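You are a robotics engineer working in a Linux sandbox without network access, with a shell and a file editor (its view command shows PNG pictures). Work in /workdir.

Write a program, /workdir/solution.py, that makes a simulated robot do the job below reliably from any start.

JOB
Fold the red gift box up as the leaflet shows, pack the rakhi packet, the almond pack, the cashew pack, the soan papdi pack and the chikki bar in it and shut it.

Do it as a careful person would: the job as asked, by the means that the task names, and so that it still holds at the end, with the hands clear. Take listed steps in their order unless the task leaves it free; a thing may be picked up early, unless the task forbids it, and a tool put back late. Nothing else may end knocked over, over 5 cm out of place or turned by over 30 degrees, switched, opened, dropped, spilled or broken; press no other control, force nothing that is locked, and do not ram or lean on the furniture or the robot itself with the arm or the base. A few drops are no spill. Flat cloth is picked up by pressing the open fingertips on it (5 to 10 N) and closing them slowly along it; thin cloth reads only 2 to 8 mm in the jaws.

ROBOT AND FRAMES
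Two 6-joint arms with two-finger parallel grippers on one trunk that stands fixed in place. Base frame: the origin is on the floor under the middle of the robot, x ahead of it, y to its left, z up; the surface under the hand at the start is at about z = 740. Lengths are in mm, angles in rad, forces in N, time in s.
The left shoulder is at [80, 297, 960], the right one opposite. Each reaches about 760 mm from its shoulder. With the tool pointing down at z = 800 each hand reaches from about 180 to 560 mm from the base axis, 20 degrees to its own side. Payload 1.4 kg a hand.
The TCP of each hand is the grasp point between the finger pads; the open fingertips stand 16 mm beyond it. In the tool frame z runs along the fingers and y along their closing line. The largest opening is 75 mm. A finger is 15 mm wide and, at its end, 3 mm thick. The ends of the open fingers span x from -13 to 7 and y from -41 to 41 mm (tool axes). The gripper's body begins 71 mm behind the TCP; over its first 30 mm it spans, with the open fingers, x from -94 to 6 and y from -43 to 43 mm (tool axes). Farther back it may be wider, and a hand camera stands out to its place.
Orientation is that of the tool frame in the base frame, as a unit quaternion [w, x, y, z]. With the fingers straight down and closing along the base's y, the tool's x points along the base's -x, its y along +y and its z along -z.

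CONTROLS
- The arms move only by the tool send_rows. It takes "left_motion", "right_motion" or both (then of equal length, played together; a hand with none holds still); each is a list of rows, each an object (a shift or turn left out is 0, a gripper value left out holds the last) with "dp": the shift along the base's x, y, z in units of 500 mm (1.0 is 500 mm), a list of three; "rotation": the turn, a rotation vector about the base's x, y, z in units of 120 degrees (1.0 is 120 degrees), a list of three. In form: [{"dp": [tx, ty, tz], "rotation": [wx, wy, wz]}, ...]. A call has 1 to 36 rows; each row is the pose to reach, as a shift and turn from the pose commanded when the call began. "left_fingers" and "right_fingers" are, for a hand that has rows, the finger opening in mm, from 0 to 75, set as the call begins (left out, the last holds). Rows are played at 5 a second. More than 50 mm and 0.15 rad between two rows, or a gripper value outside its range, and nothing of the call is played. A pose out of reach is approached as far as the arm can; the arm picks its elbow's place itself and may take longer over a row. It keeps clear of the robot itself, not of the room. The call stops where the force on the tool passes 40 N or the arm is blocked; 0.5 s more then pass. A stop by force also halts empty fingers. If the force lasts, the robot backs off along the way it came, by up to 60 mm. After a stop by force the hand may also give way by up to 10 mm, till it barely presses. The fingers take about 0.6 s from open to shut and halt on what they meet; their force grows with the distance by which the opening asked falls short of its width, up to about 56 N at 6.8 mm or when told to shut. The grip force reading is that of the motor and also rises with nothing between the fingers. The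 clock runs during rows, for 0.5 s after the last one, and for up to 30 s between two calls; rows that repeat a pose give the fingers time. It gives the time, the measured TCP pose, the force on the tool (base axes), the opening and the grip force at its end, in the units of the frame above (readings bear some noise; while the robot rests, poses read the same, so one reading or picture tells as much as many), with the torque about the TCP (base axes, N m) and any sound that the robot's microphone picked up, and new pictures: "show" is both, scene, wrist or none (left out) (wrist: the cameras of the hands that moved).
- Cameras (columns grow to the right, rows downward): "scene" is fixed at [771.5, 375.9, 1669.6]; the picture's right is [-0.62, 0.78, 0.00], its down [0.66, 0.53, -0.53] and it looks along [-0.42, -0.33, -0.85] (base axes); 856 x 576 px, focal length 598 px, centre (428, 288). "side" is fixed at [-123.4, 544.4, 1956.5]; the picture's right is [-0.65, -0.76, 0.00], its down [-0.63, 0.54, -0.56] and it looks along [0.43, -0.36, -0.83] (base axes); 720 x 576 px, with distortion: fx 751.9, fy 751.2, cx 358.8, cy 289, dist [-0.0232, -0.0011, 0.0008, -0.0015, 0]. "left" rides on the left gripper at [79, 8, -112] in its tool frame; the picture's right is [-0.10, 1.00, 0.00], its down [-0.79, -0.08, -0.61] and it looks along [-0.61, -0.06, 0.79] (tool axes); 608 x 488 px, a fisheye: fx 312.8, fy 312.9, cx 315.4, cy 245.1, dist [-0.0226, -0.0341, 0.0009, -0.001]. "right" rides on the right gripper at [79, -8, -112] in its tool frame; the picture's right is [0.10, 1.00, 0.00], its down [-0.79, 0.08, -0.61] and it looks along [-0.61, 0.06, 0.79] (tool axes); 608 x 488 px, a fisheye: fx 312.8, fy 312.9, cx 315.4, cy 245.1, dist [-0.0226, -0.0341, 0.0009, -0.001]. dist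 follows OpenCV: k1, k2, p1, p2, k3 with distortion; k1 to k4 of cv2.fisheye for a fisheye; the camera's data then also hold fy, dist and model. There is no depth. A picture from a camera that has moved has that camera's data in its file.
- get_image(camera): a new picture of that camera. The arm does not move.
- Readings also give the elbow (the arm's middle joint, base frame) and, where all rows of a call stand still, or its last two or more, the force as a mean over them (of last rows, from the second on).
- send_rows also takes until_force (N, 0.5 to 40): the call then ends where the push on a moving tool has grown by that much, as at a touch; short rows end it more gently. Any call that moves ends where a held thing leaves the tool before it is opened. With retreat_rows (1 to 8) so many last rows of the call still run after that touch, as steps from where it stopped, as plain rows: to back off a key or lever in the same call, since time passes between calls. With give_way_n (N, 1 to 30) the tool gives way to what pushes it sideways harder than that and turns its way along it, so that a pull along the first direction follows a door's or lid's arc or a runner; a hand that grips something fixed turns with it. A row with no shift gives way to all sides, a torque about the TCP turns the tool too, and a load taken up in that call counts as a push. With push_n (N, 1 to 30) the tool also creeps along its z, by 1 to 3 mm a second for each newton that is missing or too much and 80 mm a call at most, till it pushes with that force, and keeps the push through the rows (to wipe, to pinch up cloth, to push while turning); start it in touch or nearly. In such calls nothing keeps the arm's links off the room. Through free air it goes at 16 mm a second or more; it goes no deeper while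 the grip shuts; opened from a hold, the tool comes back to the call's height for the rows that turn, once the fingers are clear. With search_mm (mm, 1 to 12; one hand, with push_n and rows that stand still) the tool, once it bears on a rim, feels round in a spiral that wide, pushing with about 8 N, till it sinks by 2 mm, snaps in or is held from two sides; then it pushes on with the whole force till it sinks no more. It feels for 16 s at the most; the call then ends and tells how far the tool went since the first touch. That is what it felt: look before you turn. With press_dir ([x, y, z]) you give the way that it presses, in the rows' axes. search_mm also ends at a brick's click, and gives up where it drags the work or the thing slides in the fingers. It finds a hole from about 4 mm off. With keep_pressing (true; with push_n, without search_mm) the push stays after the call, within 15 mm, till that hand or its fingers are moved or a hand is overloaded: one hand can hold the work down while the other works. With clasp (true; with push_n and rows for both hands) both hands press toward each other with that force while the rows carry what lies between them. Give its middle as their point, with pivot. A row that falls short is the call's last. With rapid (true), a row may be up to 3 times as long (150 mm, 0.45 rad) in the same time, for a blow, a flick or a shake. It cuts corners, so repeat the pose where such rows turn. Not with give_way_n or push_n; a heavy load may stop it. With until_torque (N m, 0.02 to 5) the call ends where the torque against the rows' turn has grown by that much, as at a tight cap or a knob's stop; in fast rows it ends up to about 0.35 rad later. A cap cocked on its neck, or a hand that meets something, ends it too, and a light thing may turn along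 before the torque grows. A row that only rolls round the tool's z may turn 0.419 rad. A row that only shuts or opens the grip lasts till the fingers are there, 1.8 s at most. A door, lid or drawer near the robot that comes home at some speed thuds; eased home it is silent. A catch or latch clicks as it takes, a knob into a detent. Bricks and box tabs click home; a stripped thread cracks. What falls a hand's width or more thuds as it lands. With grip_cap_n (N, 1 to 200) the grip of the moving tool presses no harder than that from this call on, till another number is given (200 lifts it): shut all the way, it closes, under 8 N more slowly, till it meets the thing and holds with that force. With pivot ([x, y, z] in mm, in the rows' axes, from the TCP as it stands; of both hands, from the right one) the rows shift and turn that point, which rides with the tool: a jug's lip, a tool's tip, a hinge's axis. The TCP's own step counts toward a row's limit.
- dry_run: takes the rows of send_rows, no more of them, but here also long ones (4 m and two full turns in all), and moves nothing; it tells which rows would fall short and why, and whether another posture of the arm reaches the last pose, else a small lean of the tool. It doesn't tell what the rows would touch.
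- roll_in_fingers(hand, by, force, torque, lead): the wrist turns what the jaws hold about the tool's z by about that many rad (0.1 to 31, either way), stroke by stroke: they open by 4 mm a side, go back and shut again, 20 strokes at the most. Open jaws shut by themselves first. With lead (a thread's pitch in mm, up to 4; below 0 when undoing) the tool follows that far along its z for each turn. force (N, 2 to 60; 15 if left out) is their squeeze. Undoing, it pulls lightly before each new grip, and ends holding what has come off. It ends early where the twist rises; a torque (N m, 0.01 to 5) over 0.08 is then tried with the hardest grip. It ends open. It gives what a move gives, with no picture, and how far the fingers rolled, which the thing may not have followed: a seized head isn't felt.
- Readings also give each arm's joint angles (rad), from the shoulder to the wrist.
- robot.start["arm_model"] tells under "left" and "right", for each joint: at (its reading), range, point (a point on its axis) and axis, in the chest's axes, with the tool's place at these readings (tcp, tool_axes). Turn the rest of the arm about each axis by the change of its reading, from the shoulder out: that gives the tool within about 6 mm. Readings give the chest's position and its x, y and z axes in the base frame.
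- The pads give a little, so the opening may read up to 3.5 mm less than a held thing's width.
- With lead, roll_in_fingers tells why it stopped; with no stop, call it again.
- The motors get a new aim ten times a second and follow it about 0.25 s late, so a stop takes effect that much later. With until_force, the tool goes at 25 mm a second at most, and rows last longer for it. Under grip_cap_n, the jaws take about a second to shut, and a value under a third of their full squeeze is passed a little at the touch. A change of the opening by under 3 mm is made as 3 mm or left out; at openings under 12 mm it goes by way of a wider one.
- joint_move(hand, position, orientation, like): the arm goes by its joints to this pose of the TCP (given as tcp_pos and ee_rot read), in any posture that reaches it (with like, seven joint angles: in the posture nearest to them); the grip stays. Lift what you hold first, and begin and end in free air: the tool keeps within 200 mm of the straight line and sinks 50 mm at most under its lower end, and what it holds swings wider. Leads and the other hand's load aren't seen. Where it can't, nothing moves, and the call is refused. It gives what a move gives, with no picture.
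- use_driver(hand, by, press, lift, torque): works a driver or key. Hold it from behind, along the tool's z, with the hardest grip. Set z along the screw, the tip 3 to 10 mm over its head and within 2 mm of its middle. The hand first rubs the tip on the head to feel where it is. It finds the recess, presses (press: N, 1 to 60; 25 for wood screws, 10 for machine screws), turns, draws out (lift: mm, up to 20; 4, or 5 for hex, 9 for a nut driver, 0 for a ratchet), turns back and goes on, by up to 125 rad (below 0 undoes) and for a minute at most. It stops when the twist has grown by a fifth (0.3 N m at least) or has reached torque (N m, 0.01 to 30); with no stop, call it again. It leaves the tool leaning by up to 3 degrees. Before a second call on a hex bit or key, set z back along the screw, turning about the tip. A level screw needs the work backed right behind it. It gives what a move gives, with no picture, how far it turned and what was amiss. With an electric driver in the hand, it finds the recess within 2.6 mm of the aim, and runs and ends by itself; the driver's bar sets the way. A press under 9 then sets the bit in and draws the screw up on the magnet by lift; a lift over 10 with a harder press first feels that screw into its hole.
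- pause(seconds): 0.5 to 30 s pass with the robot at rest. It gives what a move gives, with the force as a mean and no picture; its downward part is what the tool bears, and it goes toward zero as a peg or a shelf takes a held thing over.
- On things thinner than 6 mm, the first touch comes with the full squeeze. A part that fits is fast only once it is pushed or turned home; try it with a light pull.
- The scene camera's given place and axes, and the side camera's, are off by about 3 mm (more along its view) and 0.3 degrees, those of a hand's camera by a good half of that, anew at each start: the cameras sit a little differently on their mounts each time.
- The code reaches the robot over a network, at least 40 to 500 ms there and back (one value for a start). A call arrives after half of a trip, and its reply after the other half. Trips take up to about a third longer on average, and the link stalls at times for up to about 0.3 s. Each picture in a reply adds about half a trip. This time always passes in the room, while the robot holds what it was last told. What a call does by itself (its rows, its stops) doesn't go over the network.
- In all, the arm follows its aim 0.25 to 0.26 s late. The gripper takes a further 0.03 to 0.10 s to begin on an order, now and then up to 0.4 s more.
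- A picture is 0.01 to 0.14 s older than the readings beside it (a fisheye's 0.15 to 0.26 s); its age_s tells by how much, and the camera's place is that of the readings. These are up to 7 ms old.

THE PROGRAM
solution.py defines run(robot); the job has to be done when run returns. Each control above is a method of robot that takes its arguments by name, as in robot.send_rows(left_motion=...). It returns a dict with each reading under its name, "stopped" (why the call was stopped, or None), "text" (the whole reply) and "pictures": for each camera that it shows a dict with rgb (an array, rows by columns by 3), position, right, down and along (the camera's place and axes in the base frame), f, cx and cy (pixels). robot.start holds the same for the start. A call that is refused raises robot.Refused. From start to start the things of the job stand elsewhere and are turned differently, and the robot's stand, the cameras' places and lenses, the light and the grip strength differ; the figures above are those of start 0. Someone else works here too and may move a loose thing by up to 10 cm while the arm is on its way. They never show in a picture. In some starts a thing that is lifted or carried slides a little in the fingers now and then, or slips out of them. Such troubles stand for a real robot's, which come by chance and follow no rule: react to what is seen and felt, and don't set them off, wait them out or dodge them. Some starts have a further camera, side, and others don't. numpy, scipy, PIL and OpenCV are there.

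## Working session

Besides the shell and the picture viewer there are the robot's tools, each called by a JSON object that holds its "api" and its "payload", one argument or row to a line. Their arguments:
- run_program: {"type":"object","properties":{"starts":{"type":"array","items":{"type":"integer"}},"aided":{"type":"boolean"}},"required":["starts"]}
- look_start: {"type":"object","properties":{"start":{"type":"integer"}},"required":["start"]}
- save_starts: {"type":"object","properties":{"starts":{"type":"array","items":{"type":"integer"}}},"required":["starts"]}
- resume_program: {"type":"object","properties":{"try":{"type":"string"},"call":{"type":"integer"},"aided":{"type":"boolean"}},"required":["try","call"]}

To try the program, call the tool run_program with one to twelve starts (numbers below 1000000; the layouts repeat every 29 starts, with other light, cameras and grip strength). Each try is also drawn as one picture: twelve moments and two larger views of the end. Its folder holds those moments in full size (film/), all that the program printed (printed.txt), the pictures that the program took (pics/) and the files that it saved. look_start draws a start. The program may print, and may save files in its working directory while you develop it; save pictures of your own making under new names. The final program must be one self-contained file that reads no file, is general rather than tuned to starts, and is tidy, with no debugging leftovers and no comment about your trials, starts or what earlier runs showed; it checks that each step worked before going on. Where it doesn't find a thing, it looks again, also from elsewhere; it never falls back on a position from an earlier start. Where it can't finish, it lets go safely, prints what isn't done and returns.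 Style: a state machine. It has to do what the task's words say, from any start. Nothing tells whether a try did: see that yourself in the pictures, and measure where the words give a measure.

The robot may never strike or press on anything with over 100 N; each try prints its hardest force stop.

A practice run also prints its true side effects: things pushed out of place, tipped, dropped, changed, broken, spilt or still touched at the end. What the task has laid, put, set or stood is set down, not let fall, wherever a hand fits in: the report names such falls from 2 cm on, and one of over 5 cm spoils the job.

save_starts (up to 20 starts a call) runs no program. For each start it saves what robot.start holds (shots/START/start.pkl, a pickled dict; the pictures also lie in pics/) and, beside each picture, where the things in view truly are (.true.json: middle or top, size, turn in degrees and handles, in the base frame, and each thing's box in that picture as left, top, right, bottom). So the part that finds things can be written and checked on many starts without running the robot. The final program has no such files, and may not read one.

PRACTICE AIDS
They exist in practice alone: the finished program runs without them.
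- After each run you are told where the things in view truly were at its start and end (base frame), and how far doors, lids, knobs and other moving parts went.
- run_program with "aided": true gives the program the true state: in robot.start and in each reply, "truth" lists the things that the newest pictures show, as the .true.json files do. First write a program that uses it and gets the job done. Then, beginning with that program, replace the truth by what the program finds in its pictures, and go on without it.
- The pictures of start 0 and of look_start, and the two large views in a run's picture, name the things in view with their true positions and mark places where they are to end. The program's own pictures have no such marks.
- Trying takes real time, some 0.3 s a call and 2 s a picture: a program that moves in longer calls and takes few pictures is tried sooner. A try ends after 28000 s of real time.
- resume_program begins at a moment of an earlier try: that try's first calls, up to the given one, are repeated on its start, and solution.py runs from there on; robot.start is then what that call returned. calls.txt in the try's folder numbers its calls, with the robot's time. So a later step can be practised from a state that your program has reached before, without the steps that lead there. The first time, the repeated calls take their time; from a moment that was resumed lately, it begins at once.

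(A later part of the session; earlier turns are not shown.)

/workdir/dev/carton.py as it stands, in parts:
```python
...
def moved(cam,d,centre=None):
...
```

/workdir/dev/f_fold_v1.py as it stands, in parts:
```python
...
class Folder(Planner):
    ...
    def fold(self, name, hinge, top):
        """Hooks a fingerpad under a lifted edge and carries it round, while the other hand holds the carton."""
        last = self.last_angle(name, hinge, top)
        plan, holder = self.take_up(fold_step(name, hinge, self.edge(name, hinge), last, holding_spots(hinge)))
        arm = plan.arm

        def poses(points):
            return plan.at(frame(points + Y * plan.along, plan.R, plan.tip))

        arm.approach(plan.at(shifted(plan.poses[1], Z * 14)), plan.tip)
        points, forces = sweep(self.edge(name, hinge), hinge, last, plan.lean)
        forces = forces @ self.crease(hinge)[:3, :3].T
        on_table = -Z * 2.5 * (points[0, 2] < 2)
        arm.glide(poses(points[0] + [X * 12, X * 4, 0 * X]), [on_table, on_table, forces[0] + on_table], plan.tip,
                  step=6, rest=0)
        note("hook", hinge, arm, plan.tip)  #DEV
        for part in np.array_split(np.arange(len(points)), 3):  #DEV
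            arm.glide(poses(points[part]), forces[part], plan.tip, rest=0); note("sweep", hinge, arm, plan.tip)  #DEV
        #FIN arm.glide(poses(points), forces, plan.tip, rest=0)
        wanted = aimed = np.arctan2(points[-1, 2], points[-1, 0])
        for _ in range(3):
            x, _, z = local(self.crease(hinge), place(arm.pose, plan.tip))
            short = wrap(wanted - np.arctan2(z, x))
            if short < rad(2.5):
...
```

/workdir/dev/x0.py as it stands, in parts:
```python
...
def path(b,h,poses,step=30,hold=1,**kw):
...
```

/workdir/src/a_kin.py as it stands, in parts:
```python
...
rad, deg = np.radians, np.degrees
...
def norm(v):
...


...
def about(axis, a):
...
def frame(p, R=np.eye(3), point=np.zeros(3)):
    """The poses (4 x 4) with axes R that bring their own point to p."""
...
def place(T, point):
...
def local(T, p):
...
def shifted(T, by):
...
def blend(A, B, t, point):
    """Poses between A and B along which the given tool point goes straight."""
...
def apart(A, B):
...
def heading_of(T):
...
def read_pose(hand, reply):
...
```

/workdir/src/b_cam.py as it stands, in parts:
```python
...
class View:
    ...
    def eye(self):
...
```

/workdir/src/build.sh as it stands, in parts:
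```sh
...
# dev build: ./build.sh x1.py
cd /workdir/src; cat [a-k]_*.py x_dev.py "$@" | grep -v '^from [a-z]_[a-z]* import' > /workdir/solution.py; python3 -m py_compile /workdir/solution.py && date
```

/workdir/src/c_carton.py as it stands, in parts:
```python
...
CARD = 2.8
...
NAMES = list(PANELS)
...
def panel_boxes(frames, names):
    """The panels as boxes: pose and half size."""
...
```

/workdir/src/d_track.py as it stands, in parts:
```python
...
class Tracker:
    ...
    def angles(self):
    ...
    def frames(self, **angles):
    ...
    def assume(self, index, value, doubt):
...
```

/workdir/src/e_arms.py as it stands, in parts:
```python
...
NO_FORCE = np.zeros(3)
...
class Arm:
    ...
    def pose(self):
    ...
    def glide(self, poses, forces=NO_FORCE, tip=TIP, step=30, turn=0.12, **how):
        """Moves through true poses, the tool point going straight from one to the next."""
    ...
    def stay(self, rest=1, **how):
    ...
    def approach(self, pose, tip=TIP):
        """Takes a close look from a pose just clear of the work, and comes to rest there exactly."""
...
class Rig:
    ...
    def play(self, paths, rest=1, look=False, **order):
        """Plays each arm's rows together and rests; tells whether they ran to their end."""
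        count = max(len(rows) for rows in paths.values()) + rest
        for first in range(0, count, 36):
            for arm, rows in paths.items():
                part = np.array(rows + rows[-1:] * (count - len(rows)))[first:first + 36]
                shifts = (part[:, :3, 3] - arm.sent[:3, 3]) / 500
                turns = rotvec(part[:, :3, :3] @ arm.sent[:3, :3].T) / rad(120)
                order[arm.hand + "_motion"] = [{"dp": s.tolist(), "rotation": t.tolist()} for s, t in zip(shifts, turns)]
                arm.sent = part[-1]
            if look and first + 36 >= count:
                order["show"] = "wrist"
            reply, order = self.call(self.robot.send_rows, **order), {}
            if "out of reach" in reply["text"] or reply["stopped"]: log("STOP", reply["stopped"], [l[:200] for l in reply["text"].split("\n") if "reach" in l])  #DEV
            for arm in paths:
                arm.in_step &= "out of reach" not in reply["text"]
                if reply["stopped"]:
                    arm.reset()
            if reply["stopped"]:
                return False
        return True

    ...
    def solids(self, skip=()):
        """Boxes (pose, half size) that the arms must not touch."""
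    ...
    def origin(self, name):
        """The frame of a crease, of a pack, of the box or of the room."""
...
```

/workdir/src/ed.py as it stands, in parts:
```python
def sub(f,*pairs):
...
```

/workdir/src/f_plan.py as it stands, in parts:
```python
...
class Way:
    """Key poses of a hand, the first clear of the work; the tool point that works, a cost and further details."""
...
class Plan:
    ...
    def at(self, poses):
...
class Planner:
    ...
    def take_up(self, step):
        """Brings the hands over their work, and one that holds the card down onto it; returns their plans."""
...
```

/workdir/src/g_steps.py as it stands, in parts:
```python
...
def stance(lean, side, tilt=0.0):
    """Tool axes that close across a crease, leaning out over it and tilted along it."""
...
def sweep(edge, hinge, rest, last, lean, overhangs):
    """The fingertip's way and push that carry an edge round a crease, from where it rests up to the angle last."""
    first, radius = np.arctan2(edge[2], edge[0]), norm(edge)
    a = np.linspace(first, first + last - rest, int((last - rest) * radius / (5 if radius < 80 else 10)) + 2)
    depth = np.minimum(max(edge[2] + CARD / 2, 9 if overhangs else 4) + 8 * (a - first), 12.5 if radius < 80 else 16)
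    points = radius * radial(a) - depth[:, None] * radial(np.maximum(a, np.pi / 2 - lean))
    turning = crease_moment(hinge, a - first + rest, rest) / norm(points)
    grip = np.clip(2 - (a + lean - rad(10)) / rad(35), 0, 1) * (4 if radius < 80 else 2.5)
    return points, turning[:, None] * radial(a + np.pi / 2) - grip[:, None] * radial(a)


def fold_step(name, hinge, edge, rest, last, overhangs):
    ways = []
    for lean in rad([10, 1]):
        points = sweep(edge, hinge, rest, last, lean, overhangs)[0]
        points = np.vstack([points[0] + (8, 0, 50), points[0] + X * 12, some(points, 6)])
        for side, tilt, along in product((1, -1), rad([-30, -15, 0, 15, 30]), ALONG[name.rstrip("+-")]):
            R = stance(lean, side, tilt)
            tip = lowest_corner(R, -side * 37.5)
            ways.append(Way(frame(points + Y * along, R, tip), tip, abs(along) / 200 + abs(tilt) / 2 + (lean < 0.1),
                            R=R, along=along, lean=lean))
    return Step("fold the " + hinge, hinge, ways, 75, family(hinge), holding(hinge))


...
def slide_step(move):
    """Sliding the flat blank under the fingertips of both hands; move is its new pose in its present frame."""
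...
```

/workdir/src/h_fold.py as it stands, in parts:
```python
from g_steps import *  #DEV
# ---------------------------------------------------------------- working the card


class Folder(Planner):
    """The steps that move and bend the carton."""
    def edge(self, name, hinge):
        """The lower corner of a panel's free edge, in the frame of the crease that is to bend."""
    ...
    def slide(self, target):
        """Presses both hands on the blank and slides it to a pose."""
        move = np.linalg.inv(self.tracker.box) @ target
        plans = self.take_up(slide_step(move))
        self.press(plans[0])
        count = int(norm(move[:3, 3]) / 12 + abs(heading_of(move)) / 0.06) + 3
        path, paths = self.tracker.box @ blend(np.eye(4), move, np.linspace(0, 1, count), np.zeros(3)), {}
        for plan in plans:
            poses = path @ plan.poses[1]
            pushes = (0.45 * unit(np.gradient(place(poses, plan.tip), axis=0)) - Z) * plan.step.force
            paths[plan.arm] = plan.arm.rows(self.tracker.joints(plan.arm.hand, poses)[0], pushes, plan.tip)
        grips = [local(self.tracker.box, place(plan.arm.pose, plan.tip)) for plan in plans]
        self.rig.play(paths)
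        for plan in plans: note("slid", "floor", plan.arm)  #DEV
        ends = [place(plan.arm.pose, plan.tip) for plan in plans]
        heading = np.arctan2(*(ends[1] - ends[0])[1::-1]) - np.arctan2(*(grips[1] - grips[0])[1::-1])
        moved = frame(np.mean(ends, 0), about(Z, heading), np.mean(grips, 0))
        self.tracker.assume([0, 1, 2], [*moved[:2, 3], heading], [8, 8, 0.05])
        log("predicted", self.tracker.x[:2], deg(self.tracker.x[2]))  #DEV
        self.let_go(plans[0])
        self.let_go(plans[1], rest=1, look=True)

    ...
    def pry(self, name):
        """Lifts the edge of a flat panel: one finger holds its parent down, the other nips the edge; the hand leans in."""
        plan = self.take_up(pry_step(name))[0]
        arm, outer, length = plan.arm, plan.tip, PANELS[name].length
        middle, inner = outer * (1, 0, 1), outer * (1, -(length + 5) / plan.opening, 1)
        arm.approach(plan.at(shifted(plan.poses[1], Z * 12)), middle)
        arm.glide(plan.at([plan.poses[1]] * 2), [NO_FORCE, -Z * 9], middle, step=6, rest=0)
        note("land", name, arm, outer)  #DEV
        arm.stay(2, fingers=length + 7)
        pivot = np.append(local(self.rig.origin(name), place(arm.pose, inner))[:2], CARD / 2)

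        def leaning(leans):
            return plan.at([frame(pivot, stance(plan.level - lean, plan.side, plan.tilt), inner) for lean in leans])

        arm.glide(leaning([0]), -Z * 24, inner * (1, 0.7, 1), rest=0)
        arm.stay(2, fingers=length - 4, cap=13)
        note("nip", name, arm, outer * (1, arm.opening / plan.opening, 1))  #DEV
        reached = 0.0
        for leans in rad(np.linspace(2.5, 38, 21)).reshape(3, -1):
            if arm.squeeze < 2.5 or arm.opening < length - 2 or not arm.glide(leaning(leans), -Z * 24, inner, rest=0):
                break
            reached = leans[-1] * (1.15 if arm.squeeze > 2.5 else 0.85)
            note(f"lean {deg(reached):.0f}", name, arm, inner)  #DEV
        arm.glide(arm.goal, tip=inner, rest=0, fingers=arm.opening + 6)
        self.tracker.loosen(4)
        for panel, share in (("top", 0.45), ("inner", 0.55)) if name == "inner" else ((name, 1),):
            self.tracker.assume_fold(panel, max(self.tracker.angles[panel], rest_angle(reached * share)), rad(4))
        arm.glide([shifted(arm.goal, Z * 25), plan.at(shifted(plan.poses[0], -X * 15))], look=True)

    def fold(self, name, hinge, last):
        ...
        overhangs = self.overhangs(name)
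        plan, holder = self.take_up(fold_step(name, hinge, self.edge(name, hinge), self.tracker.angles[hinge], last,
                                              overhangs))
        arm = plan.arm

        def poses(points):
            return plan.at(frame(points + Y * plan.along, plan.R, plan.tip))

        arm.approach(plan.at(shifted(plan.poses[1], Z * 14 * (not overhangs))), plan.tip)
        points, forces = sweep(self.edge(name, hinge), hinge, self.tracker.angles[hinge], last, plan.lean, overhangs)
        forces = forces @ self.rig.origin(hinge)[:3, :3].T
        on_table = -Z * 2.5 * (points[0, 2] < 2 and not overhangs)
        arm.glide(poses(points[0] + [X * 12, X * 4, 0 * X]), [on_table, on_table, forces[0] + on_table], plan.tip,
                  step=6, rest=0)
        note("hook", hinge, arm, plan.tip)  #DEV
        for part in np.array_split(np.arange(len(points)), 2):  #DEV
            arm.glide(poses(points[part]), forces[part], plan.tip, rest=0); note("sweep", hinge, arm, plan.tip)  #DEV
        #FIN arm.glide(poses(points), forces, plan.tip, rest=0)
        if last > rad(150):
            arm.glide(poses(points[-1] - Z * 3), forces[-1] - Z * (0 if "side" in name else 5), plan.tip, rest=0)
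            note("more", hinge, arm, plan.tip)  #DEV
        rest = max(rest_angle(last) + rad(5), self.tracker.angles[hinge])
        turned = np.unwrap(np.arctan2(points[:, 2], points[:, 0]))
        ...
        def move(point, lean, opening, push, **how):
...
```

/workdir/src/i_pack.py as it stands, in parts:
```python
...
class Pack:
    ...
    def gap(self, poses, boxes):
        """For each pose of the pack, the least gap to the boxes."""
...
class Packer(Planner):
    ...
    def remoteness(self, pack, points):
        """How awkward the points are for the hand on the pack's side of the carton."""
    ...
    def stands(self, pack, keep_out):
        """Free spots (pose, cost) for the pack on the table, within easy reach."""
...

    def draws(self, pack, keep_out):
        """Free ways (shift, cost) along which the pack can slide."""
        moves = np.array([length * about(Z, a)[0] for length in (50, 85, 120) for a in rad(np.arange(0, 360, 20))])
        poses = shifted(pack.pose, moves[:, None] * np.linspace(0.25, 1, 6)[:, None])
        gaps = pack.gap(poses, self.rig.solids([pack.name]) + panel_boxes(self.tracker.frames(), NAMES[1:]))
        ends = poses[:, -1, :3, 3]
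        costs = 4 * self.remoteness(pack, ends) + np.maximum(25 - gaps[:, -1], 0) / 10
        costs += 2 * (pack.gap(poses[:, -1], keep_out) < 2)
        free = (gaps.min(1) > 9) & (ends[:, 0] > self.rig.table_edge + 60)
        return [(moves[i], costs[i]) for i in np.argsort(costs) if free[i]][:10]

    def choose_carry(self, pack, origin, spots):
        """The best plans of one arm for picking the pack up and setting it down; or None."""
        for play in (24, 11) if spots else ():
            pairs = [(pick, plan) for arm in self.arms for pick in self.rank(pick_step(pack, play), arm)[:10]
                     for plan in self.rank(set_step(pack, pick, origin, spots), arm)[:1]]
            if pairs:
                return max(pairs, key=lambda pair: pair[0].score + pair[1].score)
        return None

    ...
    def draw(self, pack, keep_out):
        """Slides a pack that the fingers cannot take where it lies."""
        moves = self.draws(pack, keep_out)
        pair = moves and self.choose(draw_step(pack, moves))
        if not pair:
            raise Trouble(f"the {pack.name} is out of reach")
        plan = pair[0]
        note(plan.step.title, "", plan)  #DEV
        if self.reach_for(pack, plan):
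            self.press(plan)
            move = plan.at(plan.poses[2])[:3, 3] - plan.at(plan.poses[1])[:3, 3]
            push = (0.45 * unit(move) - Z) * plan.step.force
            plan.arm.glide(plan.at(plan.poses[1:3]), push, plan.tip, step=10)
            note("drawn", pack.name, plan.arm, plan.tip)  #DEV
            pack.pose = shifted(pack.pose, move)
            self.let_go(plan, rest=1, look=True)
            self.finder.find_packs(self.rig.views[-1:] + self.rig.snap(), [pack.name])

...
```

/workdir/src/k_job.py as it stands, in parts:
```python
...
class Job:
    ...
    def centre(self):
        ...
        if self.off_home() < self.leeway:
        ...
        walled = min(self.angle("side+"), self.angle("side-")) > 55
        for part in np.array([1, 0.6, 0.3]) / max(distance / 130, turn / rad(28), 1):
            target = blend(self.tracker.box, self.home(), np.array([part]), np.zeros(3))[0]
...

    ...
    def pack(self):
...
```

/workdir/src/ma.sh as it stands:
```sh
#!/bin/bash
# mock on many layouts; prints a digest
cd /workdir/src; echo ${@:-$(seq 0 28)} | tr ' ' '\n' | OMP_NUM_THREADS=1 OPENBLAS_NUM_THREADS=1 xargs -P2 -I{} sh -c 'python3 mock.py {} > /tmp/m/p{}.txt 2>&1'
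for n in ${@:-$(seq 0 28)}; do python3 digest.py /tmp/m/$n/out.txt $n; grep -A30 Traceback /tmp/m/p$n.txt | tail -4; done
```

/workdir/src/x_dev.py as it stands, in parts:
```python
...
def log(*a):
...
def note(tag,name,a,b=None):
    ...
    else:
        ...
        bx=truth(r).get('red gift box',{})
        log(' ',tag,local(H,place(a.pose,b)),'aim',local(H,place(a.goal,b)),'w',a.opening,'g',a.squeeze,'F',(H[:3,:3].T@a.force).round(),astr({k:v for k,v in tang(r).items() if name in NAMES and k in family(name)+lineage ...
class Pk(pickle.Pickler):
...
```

```bash
cd /workdir/src && f=../runs/041_start41/out.txt; awk '$1>=126 && $1<=133' $f | cut -c1-175; sed -n '/PRY UP THE WING-/,/PRY UP THE FLAP/p' $f | grep -v -e settle -e ' see s' -e 'scan' -e press -e more -e land -e ' CK ' | cut -c1-150 | grep -v 'see.*[0-9] $'
```

```text
126 see left 149/170  [-1.4 -5. ] -0.4 
126 CK SIDES [408.  30.] -176 top=3 inner=6 side+=13 side-=84 fore-=-21 aft-=-24
126 t=265 FOLD THE SIDE+  left score 1.37 at [130. -61.  23.] z [0.18, -0.49, -0.85] x [0.0, 0.9, -0.5] | right score 0.81 at [-7. 65. 19.] z [-0.26, 0.39, -0.88] x [-0.5, 0.7
127 resync left [ 4.8 -2.7 -6.4]
129 see right 194/198  [-1.  -4.8] -0.4 
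130   press right 24 [-0.2  1.3 24.1]
131 see left 167/180  [-1.1 -4.7] -0.4 
131    settle left [ 0.1  1.  -0.7] [ 0.2  0.1  0.1 -0.2 -0.  -0. ]
132   hook [ 60.3 -69.7  -8.6] aim [ 49.8 -58.   -1. ] w 75.2 g 0.9 F [ 8. -1.  1.] side+=13 [409.0, 35.0, 741.0] -176.0 
133   sweep [ 20.8 -66.6  36.3] aim [  2.2 -58.   40.7] w 75.2 g 0.9 F [ 7. -2.  3.] side+=62 [409.0, 35.0, 741.0] -177.0 
243 t=505 PRY UP THE WING-  right score 0.98 at [-117.  258.   18.] z [-0.05, -0.01, -1.0] x [-0.1, 1.0, -0.0] 
244 see right 92/93  [-1.3 -4.7] 0.1 top=90/80 inner=90/99
245 see right 81/83  [-1.3 -4.7] 0.1 top=90/80 inner=90/99
250   nip [ 43.6 -26.2 -13.3] aim [ 45.1 -24.1  -1.2] w 51.6 g 15.0 F [ 4.  1. 25.]  [411.0, 26.0, 742.0] -176.0 
251   lean 15 [-10.  -26.7  -9.9] aim [ -5.7 -24.1   1.4] w 51.2 g 11.6 F [ 3.  1. 21.] wing-=16 [411.0, 26.0, 742.0] -176.0 
252   lean 22 [-12.9 -27.3 -11.4] aim [ -5.7 -24.1   1.4] w 40.4 g 0.0 F [ 3.  2. 16.] wing-=8 [410.0, 27.0, 742.0] -176.0 
254 see right 92/93  [-2.6 -3.3] -0.1 top=90/80 inner=90/99
254 t=532 PRY UP THE WING-  right score 1.06 at [-117.  258.   18.] z [-0.05, -0.01, -1.0] x [-0.1, 1.0, -0.0] 
255 see right 93/94  [-2.8 -3.2] -0.1 top=90/80 inner=90/99
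256 see right 81/83  [-2.7 -3.3] -0.1 top=90/80 inner=90/99
262   nip [ 44.9 -26.6 -12. ] aim [ 44.1 -23.9  -1.2] w 51.6 g 12.9 F [-1.  1. 22.] wing-=8 [410.0, 26.0, 742.0] -176.0 
263   lean 15 [-10.2 -26.9  -9.7] aim [ -6.6 -23.9   1.4] w 50.4 g 8.3 F [ 3.  1. 20.] wing-=23 [410.0, 26.0, 742.0] -176.0 
264 STOP stopped in row 7 (right hand): the arm was blocked (hand on something outside); the commanded pose is now the measured one []
266 see right 93/94  [-3.2 -2.9] 0.1 top=90/80 inner=90/99
266 t=556 FOLD THE WING-  right score 1.10 at [-118.  257.   24.] z [-0.18, 0.25, -0.95] x [-0.0, 1.0, 0.3] | left score 0.23 at [  6. 118.  20.] z [0
267 resync right [-9.4 -1.8 -7.3]
272   hook [ 41.6 -25.3  -6. ] aim [ 42.7 -22.   -1.2] w 75.2 g 0.0 F [10.  0.  2.] wing-=13 [409.0, 27.0, 741.0] -177.0 
273   sweep [  1.5 -26.8  30.4] aim [  0.2 -22.   32.5] w 75.2 g 0.1 F [ 9. -2. -0.] wing-=82 [410.0, 26.0, 741.0] -178.0 
274   sweep [-39.1 -28.2  -0.9] aim [-32.  -22.    6.1] w 74.8 g 0.2 F [ 3. -1.  9.] wing-=172 [410.0, 26.0, 741.0] -178.0 
280 t=584 PRY UP THE WING+  right score 1.39 at [117. 258.  18.] z [0.05, -0.0, -1.0] x [-0.0, 1.0, -0.0] 
282 see right 95/96  [-1.8 -3.9] -0.1 top=90/80
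283 see right 80/82  [-1.9 -3.9] -0.1 top=90/80
288   nip [53.9 31.6 -8.8] aim [49.3 26.9 -1. ] w 43.2 g 15.1 F [-3. -2. 18.]  [409.0, 24.0, 742.0] -179.0 
289   lean 15 [ 3.4 30.1 -6.5] aim [ 2.8 26.9  1.4] w 42.8 g 12.0 F [-1. -2. 20.] wing+=14 [409.0, 24.0, 742.0] -179.0 
291 see right 97/99  [-1.9 -3.8] 0.1 top=90/80
291 t=610 PRY UP THE WING+  right score 1.60 at [117. 258.  18.] z [0.05, -0.0, -1.0] x [-0.0, 1.0, -0.0] 
292 see right 96/96  [-1.9 -3.8] 0.1 top=90/80
293 see right 79/81  [-1.8 -4.1] 0.1 top=90/80
298   nip [53.3 31.2 -9.2] aim [50.3 27.4 -0.9] w 42.0 g 6.9 F [-4. -3. 13.]  [408.0, 23.0, 742.0] -179.0 
300 see right 98/98  [-2.  -2.7] 0.2 top=90/80
300 t=625 PRY UP THE WING+  right score 1.59 at [117. 258.  18.] z [0.05, -0.0, -1.0] x [-0.0, 1.0, -0.0] 
301 see right 94/97  [-1.5 -3.1] 0.2 top=90/80
302 see right 79/81  [-1.6 -3.3] 0.2 top=90/80
307   nip [55.  30.5 -8.8] aim [50.2 26.7 -1. ] w 43.6 g 13.0 F [-3. -2. 15.]  [405.0, 19.0, 742.0] 179.0 
308   lean 15 [ 4.7 29.  -6.2] aim [ 3.5 26.7  1.4] w 43.2 g 10.8 F [ 0. -2. 19.] wing+=13 [405.0, 19.0, 742.0] 179.0 
309   lean 29 [ 2.2 28.8 -6.9] aim [ 3.5 26.7  1.4] w 42.8 g 8.4 F [ 2. -2. 20.] wing+=26 [405.0, 19.0, 742.0] 179.0 
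311 see right 99/100  [-2.6 -2.4] 0.4 top=90/80
311 t=644 FOLD THE WING+  right score 1.72 at [119. 257.  23.] z [0.17, 0.26, -0.95] x [-0.0, 1.0, 0.3] | left score 0.51 at [-34. 163.  20.] z [0.25,
317   hook [40.6 25.7 -2.8] aim [44.  22.  -1.3] w 75.2 g 1.6 F [4. 0. 1.] wing+=6 [405.0, 19.0, 742.0] 179.0 
318   sweep [24.  26.4 27.1] aim [ 1.8 22.  32.5] w 75.2 g 1.8 F [9. 3. 2.] wing+=50 [404.0, 18.0, 742.0] 180.0 
319   sweep [37.1 27.7  0.9] aim [-31.9  22.    6.1] w 75.2 g 1.4 F [ 9.  1. 11.] wing+=16 [404.0, 18.0, 742.0] 180.0 
323 see right 68/99  [-0.9 -3.9] -0.4 wing+=97/23
325 t=671 FOLD THE WING+  right score 1.74 at [115. 257.  28.] z [0.17, 0.26, -0.95] x [-0.0, 1.0, 0.3] | left score 0.50 at [-34. 163.  20.] z [0.25,
331   hook [36.9 21.8  4.6] aim [39.9 22.   3.9] w 75.2 g 1.4 F [ 5.  0. -0.] wing+=22 [405.0, 18.0, 742.0] 180.0 
332   sweep [-6.5 22.5 34. ] aim [-2.9 22.  32.4] w 75.2 g 1.6 F [6. 1. 2.] wing+=95 [404.0, 18.0, 742.0] -180.0 
333   sweep [-38.5  26.    6. ] aim [-31.9  22.    6.1] w 74.4 g 0.1 F [ 1. -1.  5.] wing+=164 [404.0, 18.0, 742.0] -180.0 
339 t=697 PRY UP THE FLAP  right score 1.47 at [ 49. 322.  18.] z [-0.0, 0.05, -1.0] x [-1.0, -0.0, 0.0] 
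```

```bash
cd /workdir/src && f=../runs/041_start41/out.txt; awk '$1>=8 && $1<=68' $f | grep -v -e settle -e ' see s' -e 'scan' -e ' CK ' | cut -c1-175 | grep -v 'see.*[0-9] $' | head -52; grep -A9 'SLIDE THE BLANK' ../runs/041_start49/out.txt | grep -e slid -e predicted -e SLIDE | cut -c1-150
```

```text
8 find_carton [2832, 1231]
8 leaflet [675.  107.2] -6.87549354156988 8.7
8 table 240.0 8.84
8 wall -444.0 6.01
8 find_pack rakhi packet [318.9 446.3 749.2] 0.77 0.64
8 find_pack soan papdi pack [337.3 307.6 749.8] 0.6 0.63
8 find_pack chikki bar [ 439.3 -365.2  748.5] 0.76 0.59
8 find_pack almond pack [435.  433.6 749.8] 0.64 0.67
8 find_pack cashew pack [533.7 448.7 750.2] 0.64 0.61
8 t=14 DRAW THE CHIKKI BAR NEARER  right score -0.41 at [ 47. 421.  34.] z [0.17, 0.0, -0.98] x [-1.0, 0.0, -0.2] 
9   confirm chikki bar [ 0.   0.  -0.8] 0.6
9   seen [-1.9 10.3 44.2] aim [-1.6  9.8 42.9] w 14.4 g 0.1 F [0. 1. 1.]  [408.0, 62.0, 742.0] -170.0 err [-2.7 -5.2 -0.2] 1 tilt 0
13   press right 6 [-2.1  0.   6.5]
14   drawn [-27.   64.5   4.4] aim [-22.6  52.3   8.5] w 14.4 g 0.1 F [ 2. -5.  6.]  [408.0, 62.0, 742.0] -170.0 err [55.3 -8.2 -0.2] 1 tilt 0
17 find_pack chikki bar [ 381.  -361.7  747.8] 0.79 0.61
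17 t=37 DRAW THE CHIKKI BAR NEARER  right score 0.22 at [ 90. 410.  33.] z [0.17, 0.0, -0.98] x [-1.0, 0.0, -0.2] 
18   confirm chikki bar [ 0.8  0.6 -1.5] 0.61
18   seen [ 0.9 -6.6 46.1] aim [ 1.1 -6.9 45.9] w 14.4 g 0.1 F [-0.  1.  1.]  [408.0, 62.0, 742.0] -170.0 err [-2.2 -4.1 -1.8] 1 tilt 0
20   press right 6 [ 0.  -1.5  7.7]
21   drawn [ 22.9 -57.1   7.6] aim [ 22.7 -52.3   8.5] w 14.4 g 0.1 F [-2.  3.  6.]  [408.0, 62.0, 742.0] -170.0 err [-58.2  -2.1  -1.8] 1 tilt 0
24 find_pack chikki bar [ 437.7 -364.1  748.5] 0.79 0.62
24 t=48 DRAW THE CHIKKI BAR NEARER  right score -0.32 at [ 48. 420.  34.] z [0.17, 0.0, -0.98] x [-1.0, 0.0, -0.2] 
25   confirm chikki bar [-0.6 -0.8 -1.5] 0.6
25   seen [ 0.   7.5 47.1] aim [-0.6  6.6 46.3] w 14.4 g 0.1 F [ 0. -0.  1.]  [408.0, 62.0, 742.0] -170.0 err [-2.9 -5.8 -1. ] -0 tilt 0
29   press right 6 [1.4 0.1 8.1]
30   drawn [-40.8  95.5   5.9] aim [-36.5  84.4   8.5] w 14.4 g 0.0 F [ 1. -3.  6.]  [408.0, 62.0, 742.0] -170.0 err [90.1 -8.8 -1. ] -0 tilt 0
33 find_pack chikki bar [ 343.9 -360.3  748.5] 0.79 0.61
33 t=61 PICK UP THE CHIKKI BAR  right score 0.33 at [133. 397.  21.] z [-0.14, -0.31, -0.94] x [0.4, 0.9, -0.3] 
33 t=61 SET DOWN THE CHIKKI BAR  right score 0.53 at [-127.  418.   21.] z [0.34, 0.0, -0.94] x [-0.9, -0.0, -0.3] 
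34   confirm chikki bar [ 0.  -1.9 -1.2] 0.52
34   seen [ 7.1  4.  34.5] aim [ 6.9  2.4 36.1] w 51.2 g 0.0 F [0. 1. 1.]  [408.0, 62.0, 742.0] -170.0 err [-3.1 -5.2 -0.8] 1 tilt 0
39   grip [ 3.6  1.8 -7.4] aim [ 4.8  0.  -5. ] w 39.6 g 16.6 F [-0. -0.  2.]  [408.0, 62.0, 742.0] -170.0 err [-0.1 -6.2 -0.8] -0 tilt 0
44   held fit [ 4.9 -2.1 -0.4] 0.59 true [ 2.2  2.8 -1.5] 1
48   down [-123.8  416.9    1. ] aim [-126.4  417.4    3.5] w 39.6 g 16.7 F [ 1. -0.  1.]  [408.0, 62.0, 742.0] -170.0 
50   confirm chikki bar [-5.9  0.   0.5] 0.62
50 PLACED chikki bar [ 604.1 -330.   749. ] off [-5.9  0.   0.5] seat False err [-0.9 -4.   1. ] -0 tilt 0
50 t=92 SLIDE THE BLANK  left score 1.76 at [  2. -60.  19.] z [-0.2, -0.04, -0.98] x [-1.0, -0.2, 0.2] | right score 1.76 at [  1. 216.  19.] z [-0.13, -0.16, -0.98] x [-0.6,
53   press right 8 [2.7 1.4 8.3]
54   press left 8 [ 0.8 -0.4  8.9]
55   slid [ -3.2 -25.5   3.2] aim [ -1.7 -28.1   4. ] w 50.0 g 0.1 F [ 2. -4.  8.]  [410.0, 36.0, 741.0] -176.0 
55   slid [ 45.9 250.   -1.6] aim [ 39.8 247.6   4. ] w 48.4 g 0.2 F [-4. -3.  5.]  [410.0, 36.0, 741.0] -176.0 
55 predicted [409.8  22.3] -179.461899989731
59 t=109 SLIDE THE BLANK  left score 1.81 at [  2. -60.  19.] z [-0.21, -0.02, -0.98] x [-1.0, -0.1, 0.2] | right score 1.83 at [  1. 216.  19.] z [-0.15, -0.14, -0.98] x [-0.
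62   press right 8 [-2.3 -0.7  7.3]
63   press left 8 [-1.8 -0.1  9.2]
64   slid [  3.5 -54.5   3. ] aim [  1.3 -55.7   4. ] w 50.0 g 0.1 F [ 4. -4.  8.]  [410.0, 33.0, 741.0] -177.0 
64   slid [ 18.8 223.8  -1.3] aim [ 13.1 222.8   4. ] w 48.8 g 0.3 F [-4. -3.  5.]  [410.0, 33.0, 741.0] -177.0 
64 predicted [406.8  24. ] -179.12536296461585
68 t=126 PRY UP THE INNER  left score 1.51 at [  17. -170.   17.] z [0.0, -0.05, -1.0] x [-1.0, -0.1, 0.0] 
65 t=108 SLIDE THE BLANK  right score 1.73 at [  2. -60.  20.] z [0.24, 0.09, -0.97] x [-0.9, -0.3, -0.3] | left score 1.54 at [ -2. 215.  19.] z [-0.
70   slid [ 2.6 77.  -1. ] aim [ 4.3 69.9  4.1] w 48.6 g 1.0 F [ 0. -2.  3.]  [428.0, -131.0, 741.0] 13.0 
70   slid [ 71.4 336.9   0.6] aim [ 65.9 338.1   4.1] w 49.6 g 0.3 F [-1. -3.  6.]  [428.0, -131.0, 741.0] 13.0 
70 predicted [421.  -82.1] 4.715830332443711
74 t=127 SLIDE THE BLANK  right score 1.79 at [  2. -61.  20.] z [0.26, -0.03, -0.97] x [-1.0, 0.1, -0.3] | left score 1.80 at [ -1. 216.  19.] z [-0.
79   slid [-17.5  48.5  -1.2] aim [-15.1  45.5   4.1] w 48.6 g 0.4 F [-0. -2.  6.]  [412.0, -65.0, 741.0] 5.0 
79   slid [ 50.7 316.5   1. ] aim [ 43.4 318.1   4.1] w 49.8 g 1.1 F [ 1. -5.  6.]  [412.0, -65.0, 741.0] 5.0 
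79 predicted [407.3 -23.4] -2.1887001308698926
83 t=144 SLIDE THE BLANK  right score 1.80 at [  1. -61.  20.] z [0.21, -0.15, -0.97] x [-0.8, 0.6, -0.3] | left score 1.83 at [ -1. 216.  19.] z [-0.
88   slid [-13.6 -25.5  -1.1] aim [-10.8 -29.3   4.1] w 48.6 g 0.1 F [-0. -4.  6.]  [408.0, -43.0, 741.0] 2.0 
88   slid [ 18.5 251.7   0.7] aim [ 13.6 251.7   4. ] w 49.8 g 1.2 F [-1. -2.  5.]  [408.0, -43.0, 741.0] 2.0 
88 predicted [405.4 -21. ] -2.074743878381165
92 t=159 SLIDE THE BLANK  right score 1.80 at [  1. -61.  20.] z [0.2, -0.16, -0.97] x [-0.8, 0.6, -0.3] | left score 1.84 at [ -1. 216.  19.] z [-0.1
97   slid [-10.5 -54.1  -0.9] aim [ -5.4 -54.2   4.1] w 48.6 g 0.2 F [ 3. -2.  4.]  [406.0, -37.0, 741.0] 1.0 
97   slid [  6.7 228.3   0.4] aim [  3.8 227.7   4.1] w 49.6 g 0.1 F [-4. -2.  8.]  [406.0, -37.0, 741.0] 1.0 
97 predicted [403.6 -23.4] -1.7530633983355615
```

```bash
cd /workdir/src && python3 - <<'EOF'
from ed import sub
sub('g_steps.py',
'''    depth = np.minimum(max(edge[2] + CARD / 2, 9 if overhangs else 4) + 8 * (a - first), 12.5 if radius < 80 else 16)
''','''    depth = np.minimum(max(edge[2] + CARD / 2, 4) + 8 * (a - first), 12.5 if radius < 80 else 16)
    if overhangs:  # the other finger, coming down on the card, limits the depth
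        depth = np.maximum(depth, np.minimum(edge[2] - CARD / 2 + 75 * np.sin(lean), 16 - 2 * (a - first)))
''',
'''    for lean in rad([10, 1]):
        points = sweep(''','''    leans = rad([15, 11] if overhangs else [10, 1])
    for lean in leans:
        points = sweep(''',
'''            ways.append(Way(frame(points + Y * along, R, tip), tip, abs(along) / 200 + abs(tilt) / 2 + (lean < 0.1),
                            R=R, along=along, lean=lean))''','''            cost = abs(along) / 200 + abs(tilt) / 2 + (lean < leans[0])
            ways.append(Way(frame(points + Y * along, R, tip), tip, cost, R=R, along=along, lean=lean))''')
sub('h_fold.py',
('        arm.approach(plan.at(shifted(plan.poses[1], Z * 14 * (not overhangs)))','        note("hook"'),
'''        arm.approach(plan.at(shifted(plan.poses[1], Z * 14)), plan.tip)
        points, forces = sweep(self.edge(name, hinge), hinge, self.tracker.angles[hinge], last, plan.lean, overhangs)
        forces = forces @ self.rig.origin(hinge)[:3, :3].T
        landing = -Z * 2.5 * (points[0, 2] + overhangs * (75 * np.sin(plan.lean) - CARD) < 2)
        arm.glide(poses(points[0] + [(9, 0, 4), (5, 0, 0), (0, 0, 0)]), [NO_FORCE, landing, forces[0] + landing], plan.tip,
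                  step=6, rest=0)
''',
('        pivot = np.append(local(','        note("nip"'),
'''        arm.glide(arm.pose, -Z * 22, middle, rest=0)
        note("seat", name, arm, outer * (1, arm.opening / plan.opening, 1))  #DEV
        pivot, seated = place(arm.pose, inner), arm.pose[:3, :3]
        arm.glide(arm.pose, -Z * 24, inner * (1, 0.7, 1), rest=0)
        arm.stay(2, fingers=length - 4, cap=13)
''',
'''        for leans in rad(np.linspace(2.5, 38, 21)).reshape(3, -1):
            if arm.squeeze < 2.5 or arm.opening < length - 2 or not arm.glide(leaning(leans), -Z * 24, inner, rest=0):
''','''        for leans in rad(np.linspace(2, 38 if name == "inner" else 31, 18)).reshape(3, -1):
            poses = frame(np.tile(pivot, (len(leans), 1)), about(self.rig.origin(name)[:3, 1], -leans) @ seated, inner)
            if arm.squeeze < 2.5 or arm.opening < length - 3 or not arm.glide(poses, -Z * 24, inner, rest=0):
''',
'''        ends = [place(plan.arm.pose, plan.tip) for plan in plans]
''','''        ends = [place(plan.arm.pose, plan.tip) for plan in plans]
''',
'''        self.tracker.assume([0, 1, 2], [*moved[:2, 3], heading], [8, 8, 0.05])
''','''        moved = blend(self.tracker.box, moved, np.array([SLIDE_SHARE]), np.zeros(3))[0]
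        self.tracker.assume([0, 1, 2], [*moved[:2, 3], heading_of(moved)], [4 + norm(move[:3, 3]) / 8] * 2 + [0.06])
''',
'''        move = np.linalg.inv(self.tracker.box) @ target
        plans = self.take_up(slide_step(move))''','''        move = blend(np.eye(4), np.linalg.inv(self.tracker.box) @ target, np.array([0.9 / SLIDE_SHARE]), np.zeros(3))[0]
        plans = self.take_up(slide_step(move))''',
'''working the card

''','''working the card

SLIDE_SHARE = 0.68  # of the way that the fingertips go, the blank under them follows about this much
''')
sub('k_job.py','max(distance / 130, turn / rad(28), 1)','max(distance / 110, turn / rad(24), 1)')
sub('i_pack.py',
('    def draws(self, pack, keep_out):','    def choose_carry'),
'''    def draws(self, pack, stands):
        """Free ways (shift, cost) along which the pack can slide, best to where it can be picked up."""
        moves = np.array([length * about(Z, a)[0] for length in (50, 85, 120) for a in rad(np.arange(0, 360, 20))])
        poses = shifted(pack.pose, moves[:, None] * np.linspace(0.25, 1, 6)[:, None])
        gaps = pack.gap(poses, self.rig.solids([pack.name]) + panel_boxes(self.tracker.frames(), NAMES[1:]))
        ends = poses[:, -1, :3, 3]
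        costs = 4 * self.remoteness(pack, ends) + np.maximum(25 - gaps[:, -1], 0) / 10
        free = (gaps.min(1) > 9) & (ends[:, 0] > self.rig.table_edge + 60)
        start, draws = pack.pose, []
        for i in [i for i in np.argsort(costs) if free[i]][:14]:
            pack.pose = poses[i, -1]
            draws.append((moves[i], costs[i] + 3 * (self.choose_carry(pack, "room", stands[::3]) is None)))
        pack.pose = start
        return draws

''',
'self.draws(pack, keep_out)','self.draws(pack, self.stands(pack, keep_out))')
sub('x_dev.py',"'F',(H[:3,:3].T@a.force).round(),","'F',(H[:3,:3].T@a.force).round(),'tr %.0f %.2f'%apart(a.sent,read_pose(a.hand,r)),")
sub('e_arms.py','''[l[:200] for l in reply["text"].split("\\n") if "reach" in l])''','''[l[:200] for l in reply["text"].split("\\n") if "reach" in l]); log("  trail", [np.round(apart(arm.sent, read_pose(arm.hand, reply)), 2).tolist() for arm in paths])''')
EOF
python3 - <<'EOF'
import sys; sys.path.insert(0,'/workdir/src')
from g_steps import *
R0=stance(0.1,1,0.2); print(np.round(about(Y,-0.3)@R0-stance(0.1+0.3,1,0.2),3).any(), np.round(about(Y,-0.3)@R0-stance(0.1-0.3,1,0.2),3).any())
EOF
./b.sh END && ./ma.sh 12 4 2 20
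```

```text
True False
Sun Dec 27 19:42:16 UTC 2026
12 w-440 e238 ^Kr slide FOLD ^Rl ^Al ^Cl ^Sl ^Kr shut OK 653
4 w-488 e338 ^Cl slide slide FOLD drawRl! drawRl ^Rl ^Al ^Cl ^Sl drawKr ^Kr shut OK 652
2 w-436 e288 drawKr ^Al ^Kr slide slide FOLD [OOR shut the lid] [relocate (0, 55, 3) 1.25] dragl ^Rl ^Al ^Cl drawSl ^Sl ^Kr shut OK 670
20 w-540 e288 ^Kr ^Cl ^Al ^Sl slide slide pI pS+ fS+ fS- e+ a+ e- a- sS+ sS- FRONT pW+ fW+ fW- pF fF fB ^Rl ^Al ^Cl ^Sl ^Kr shut OK 677
```

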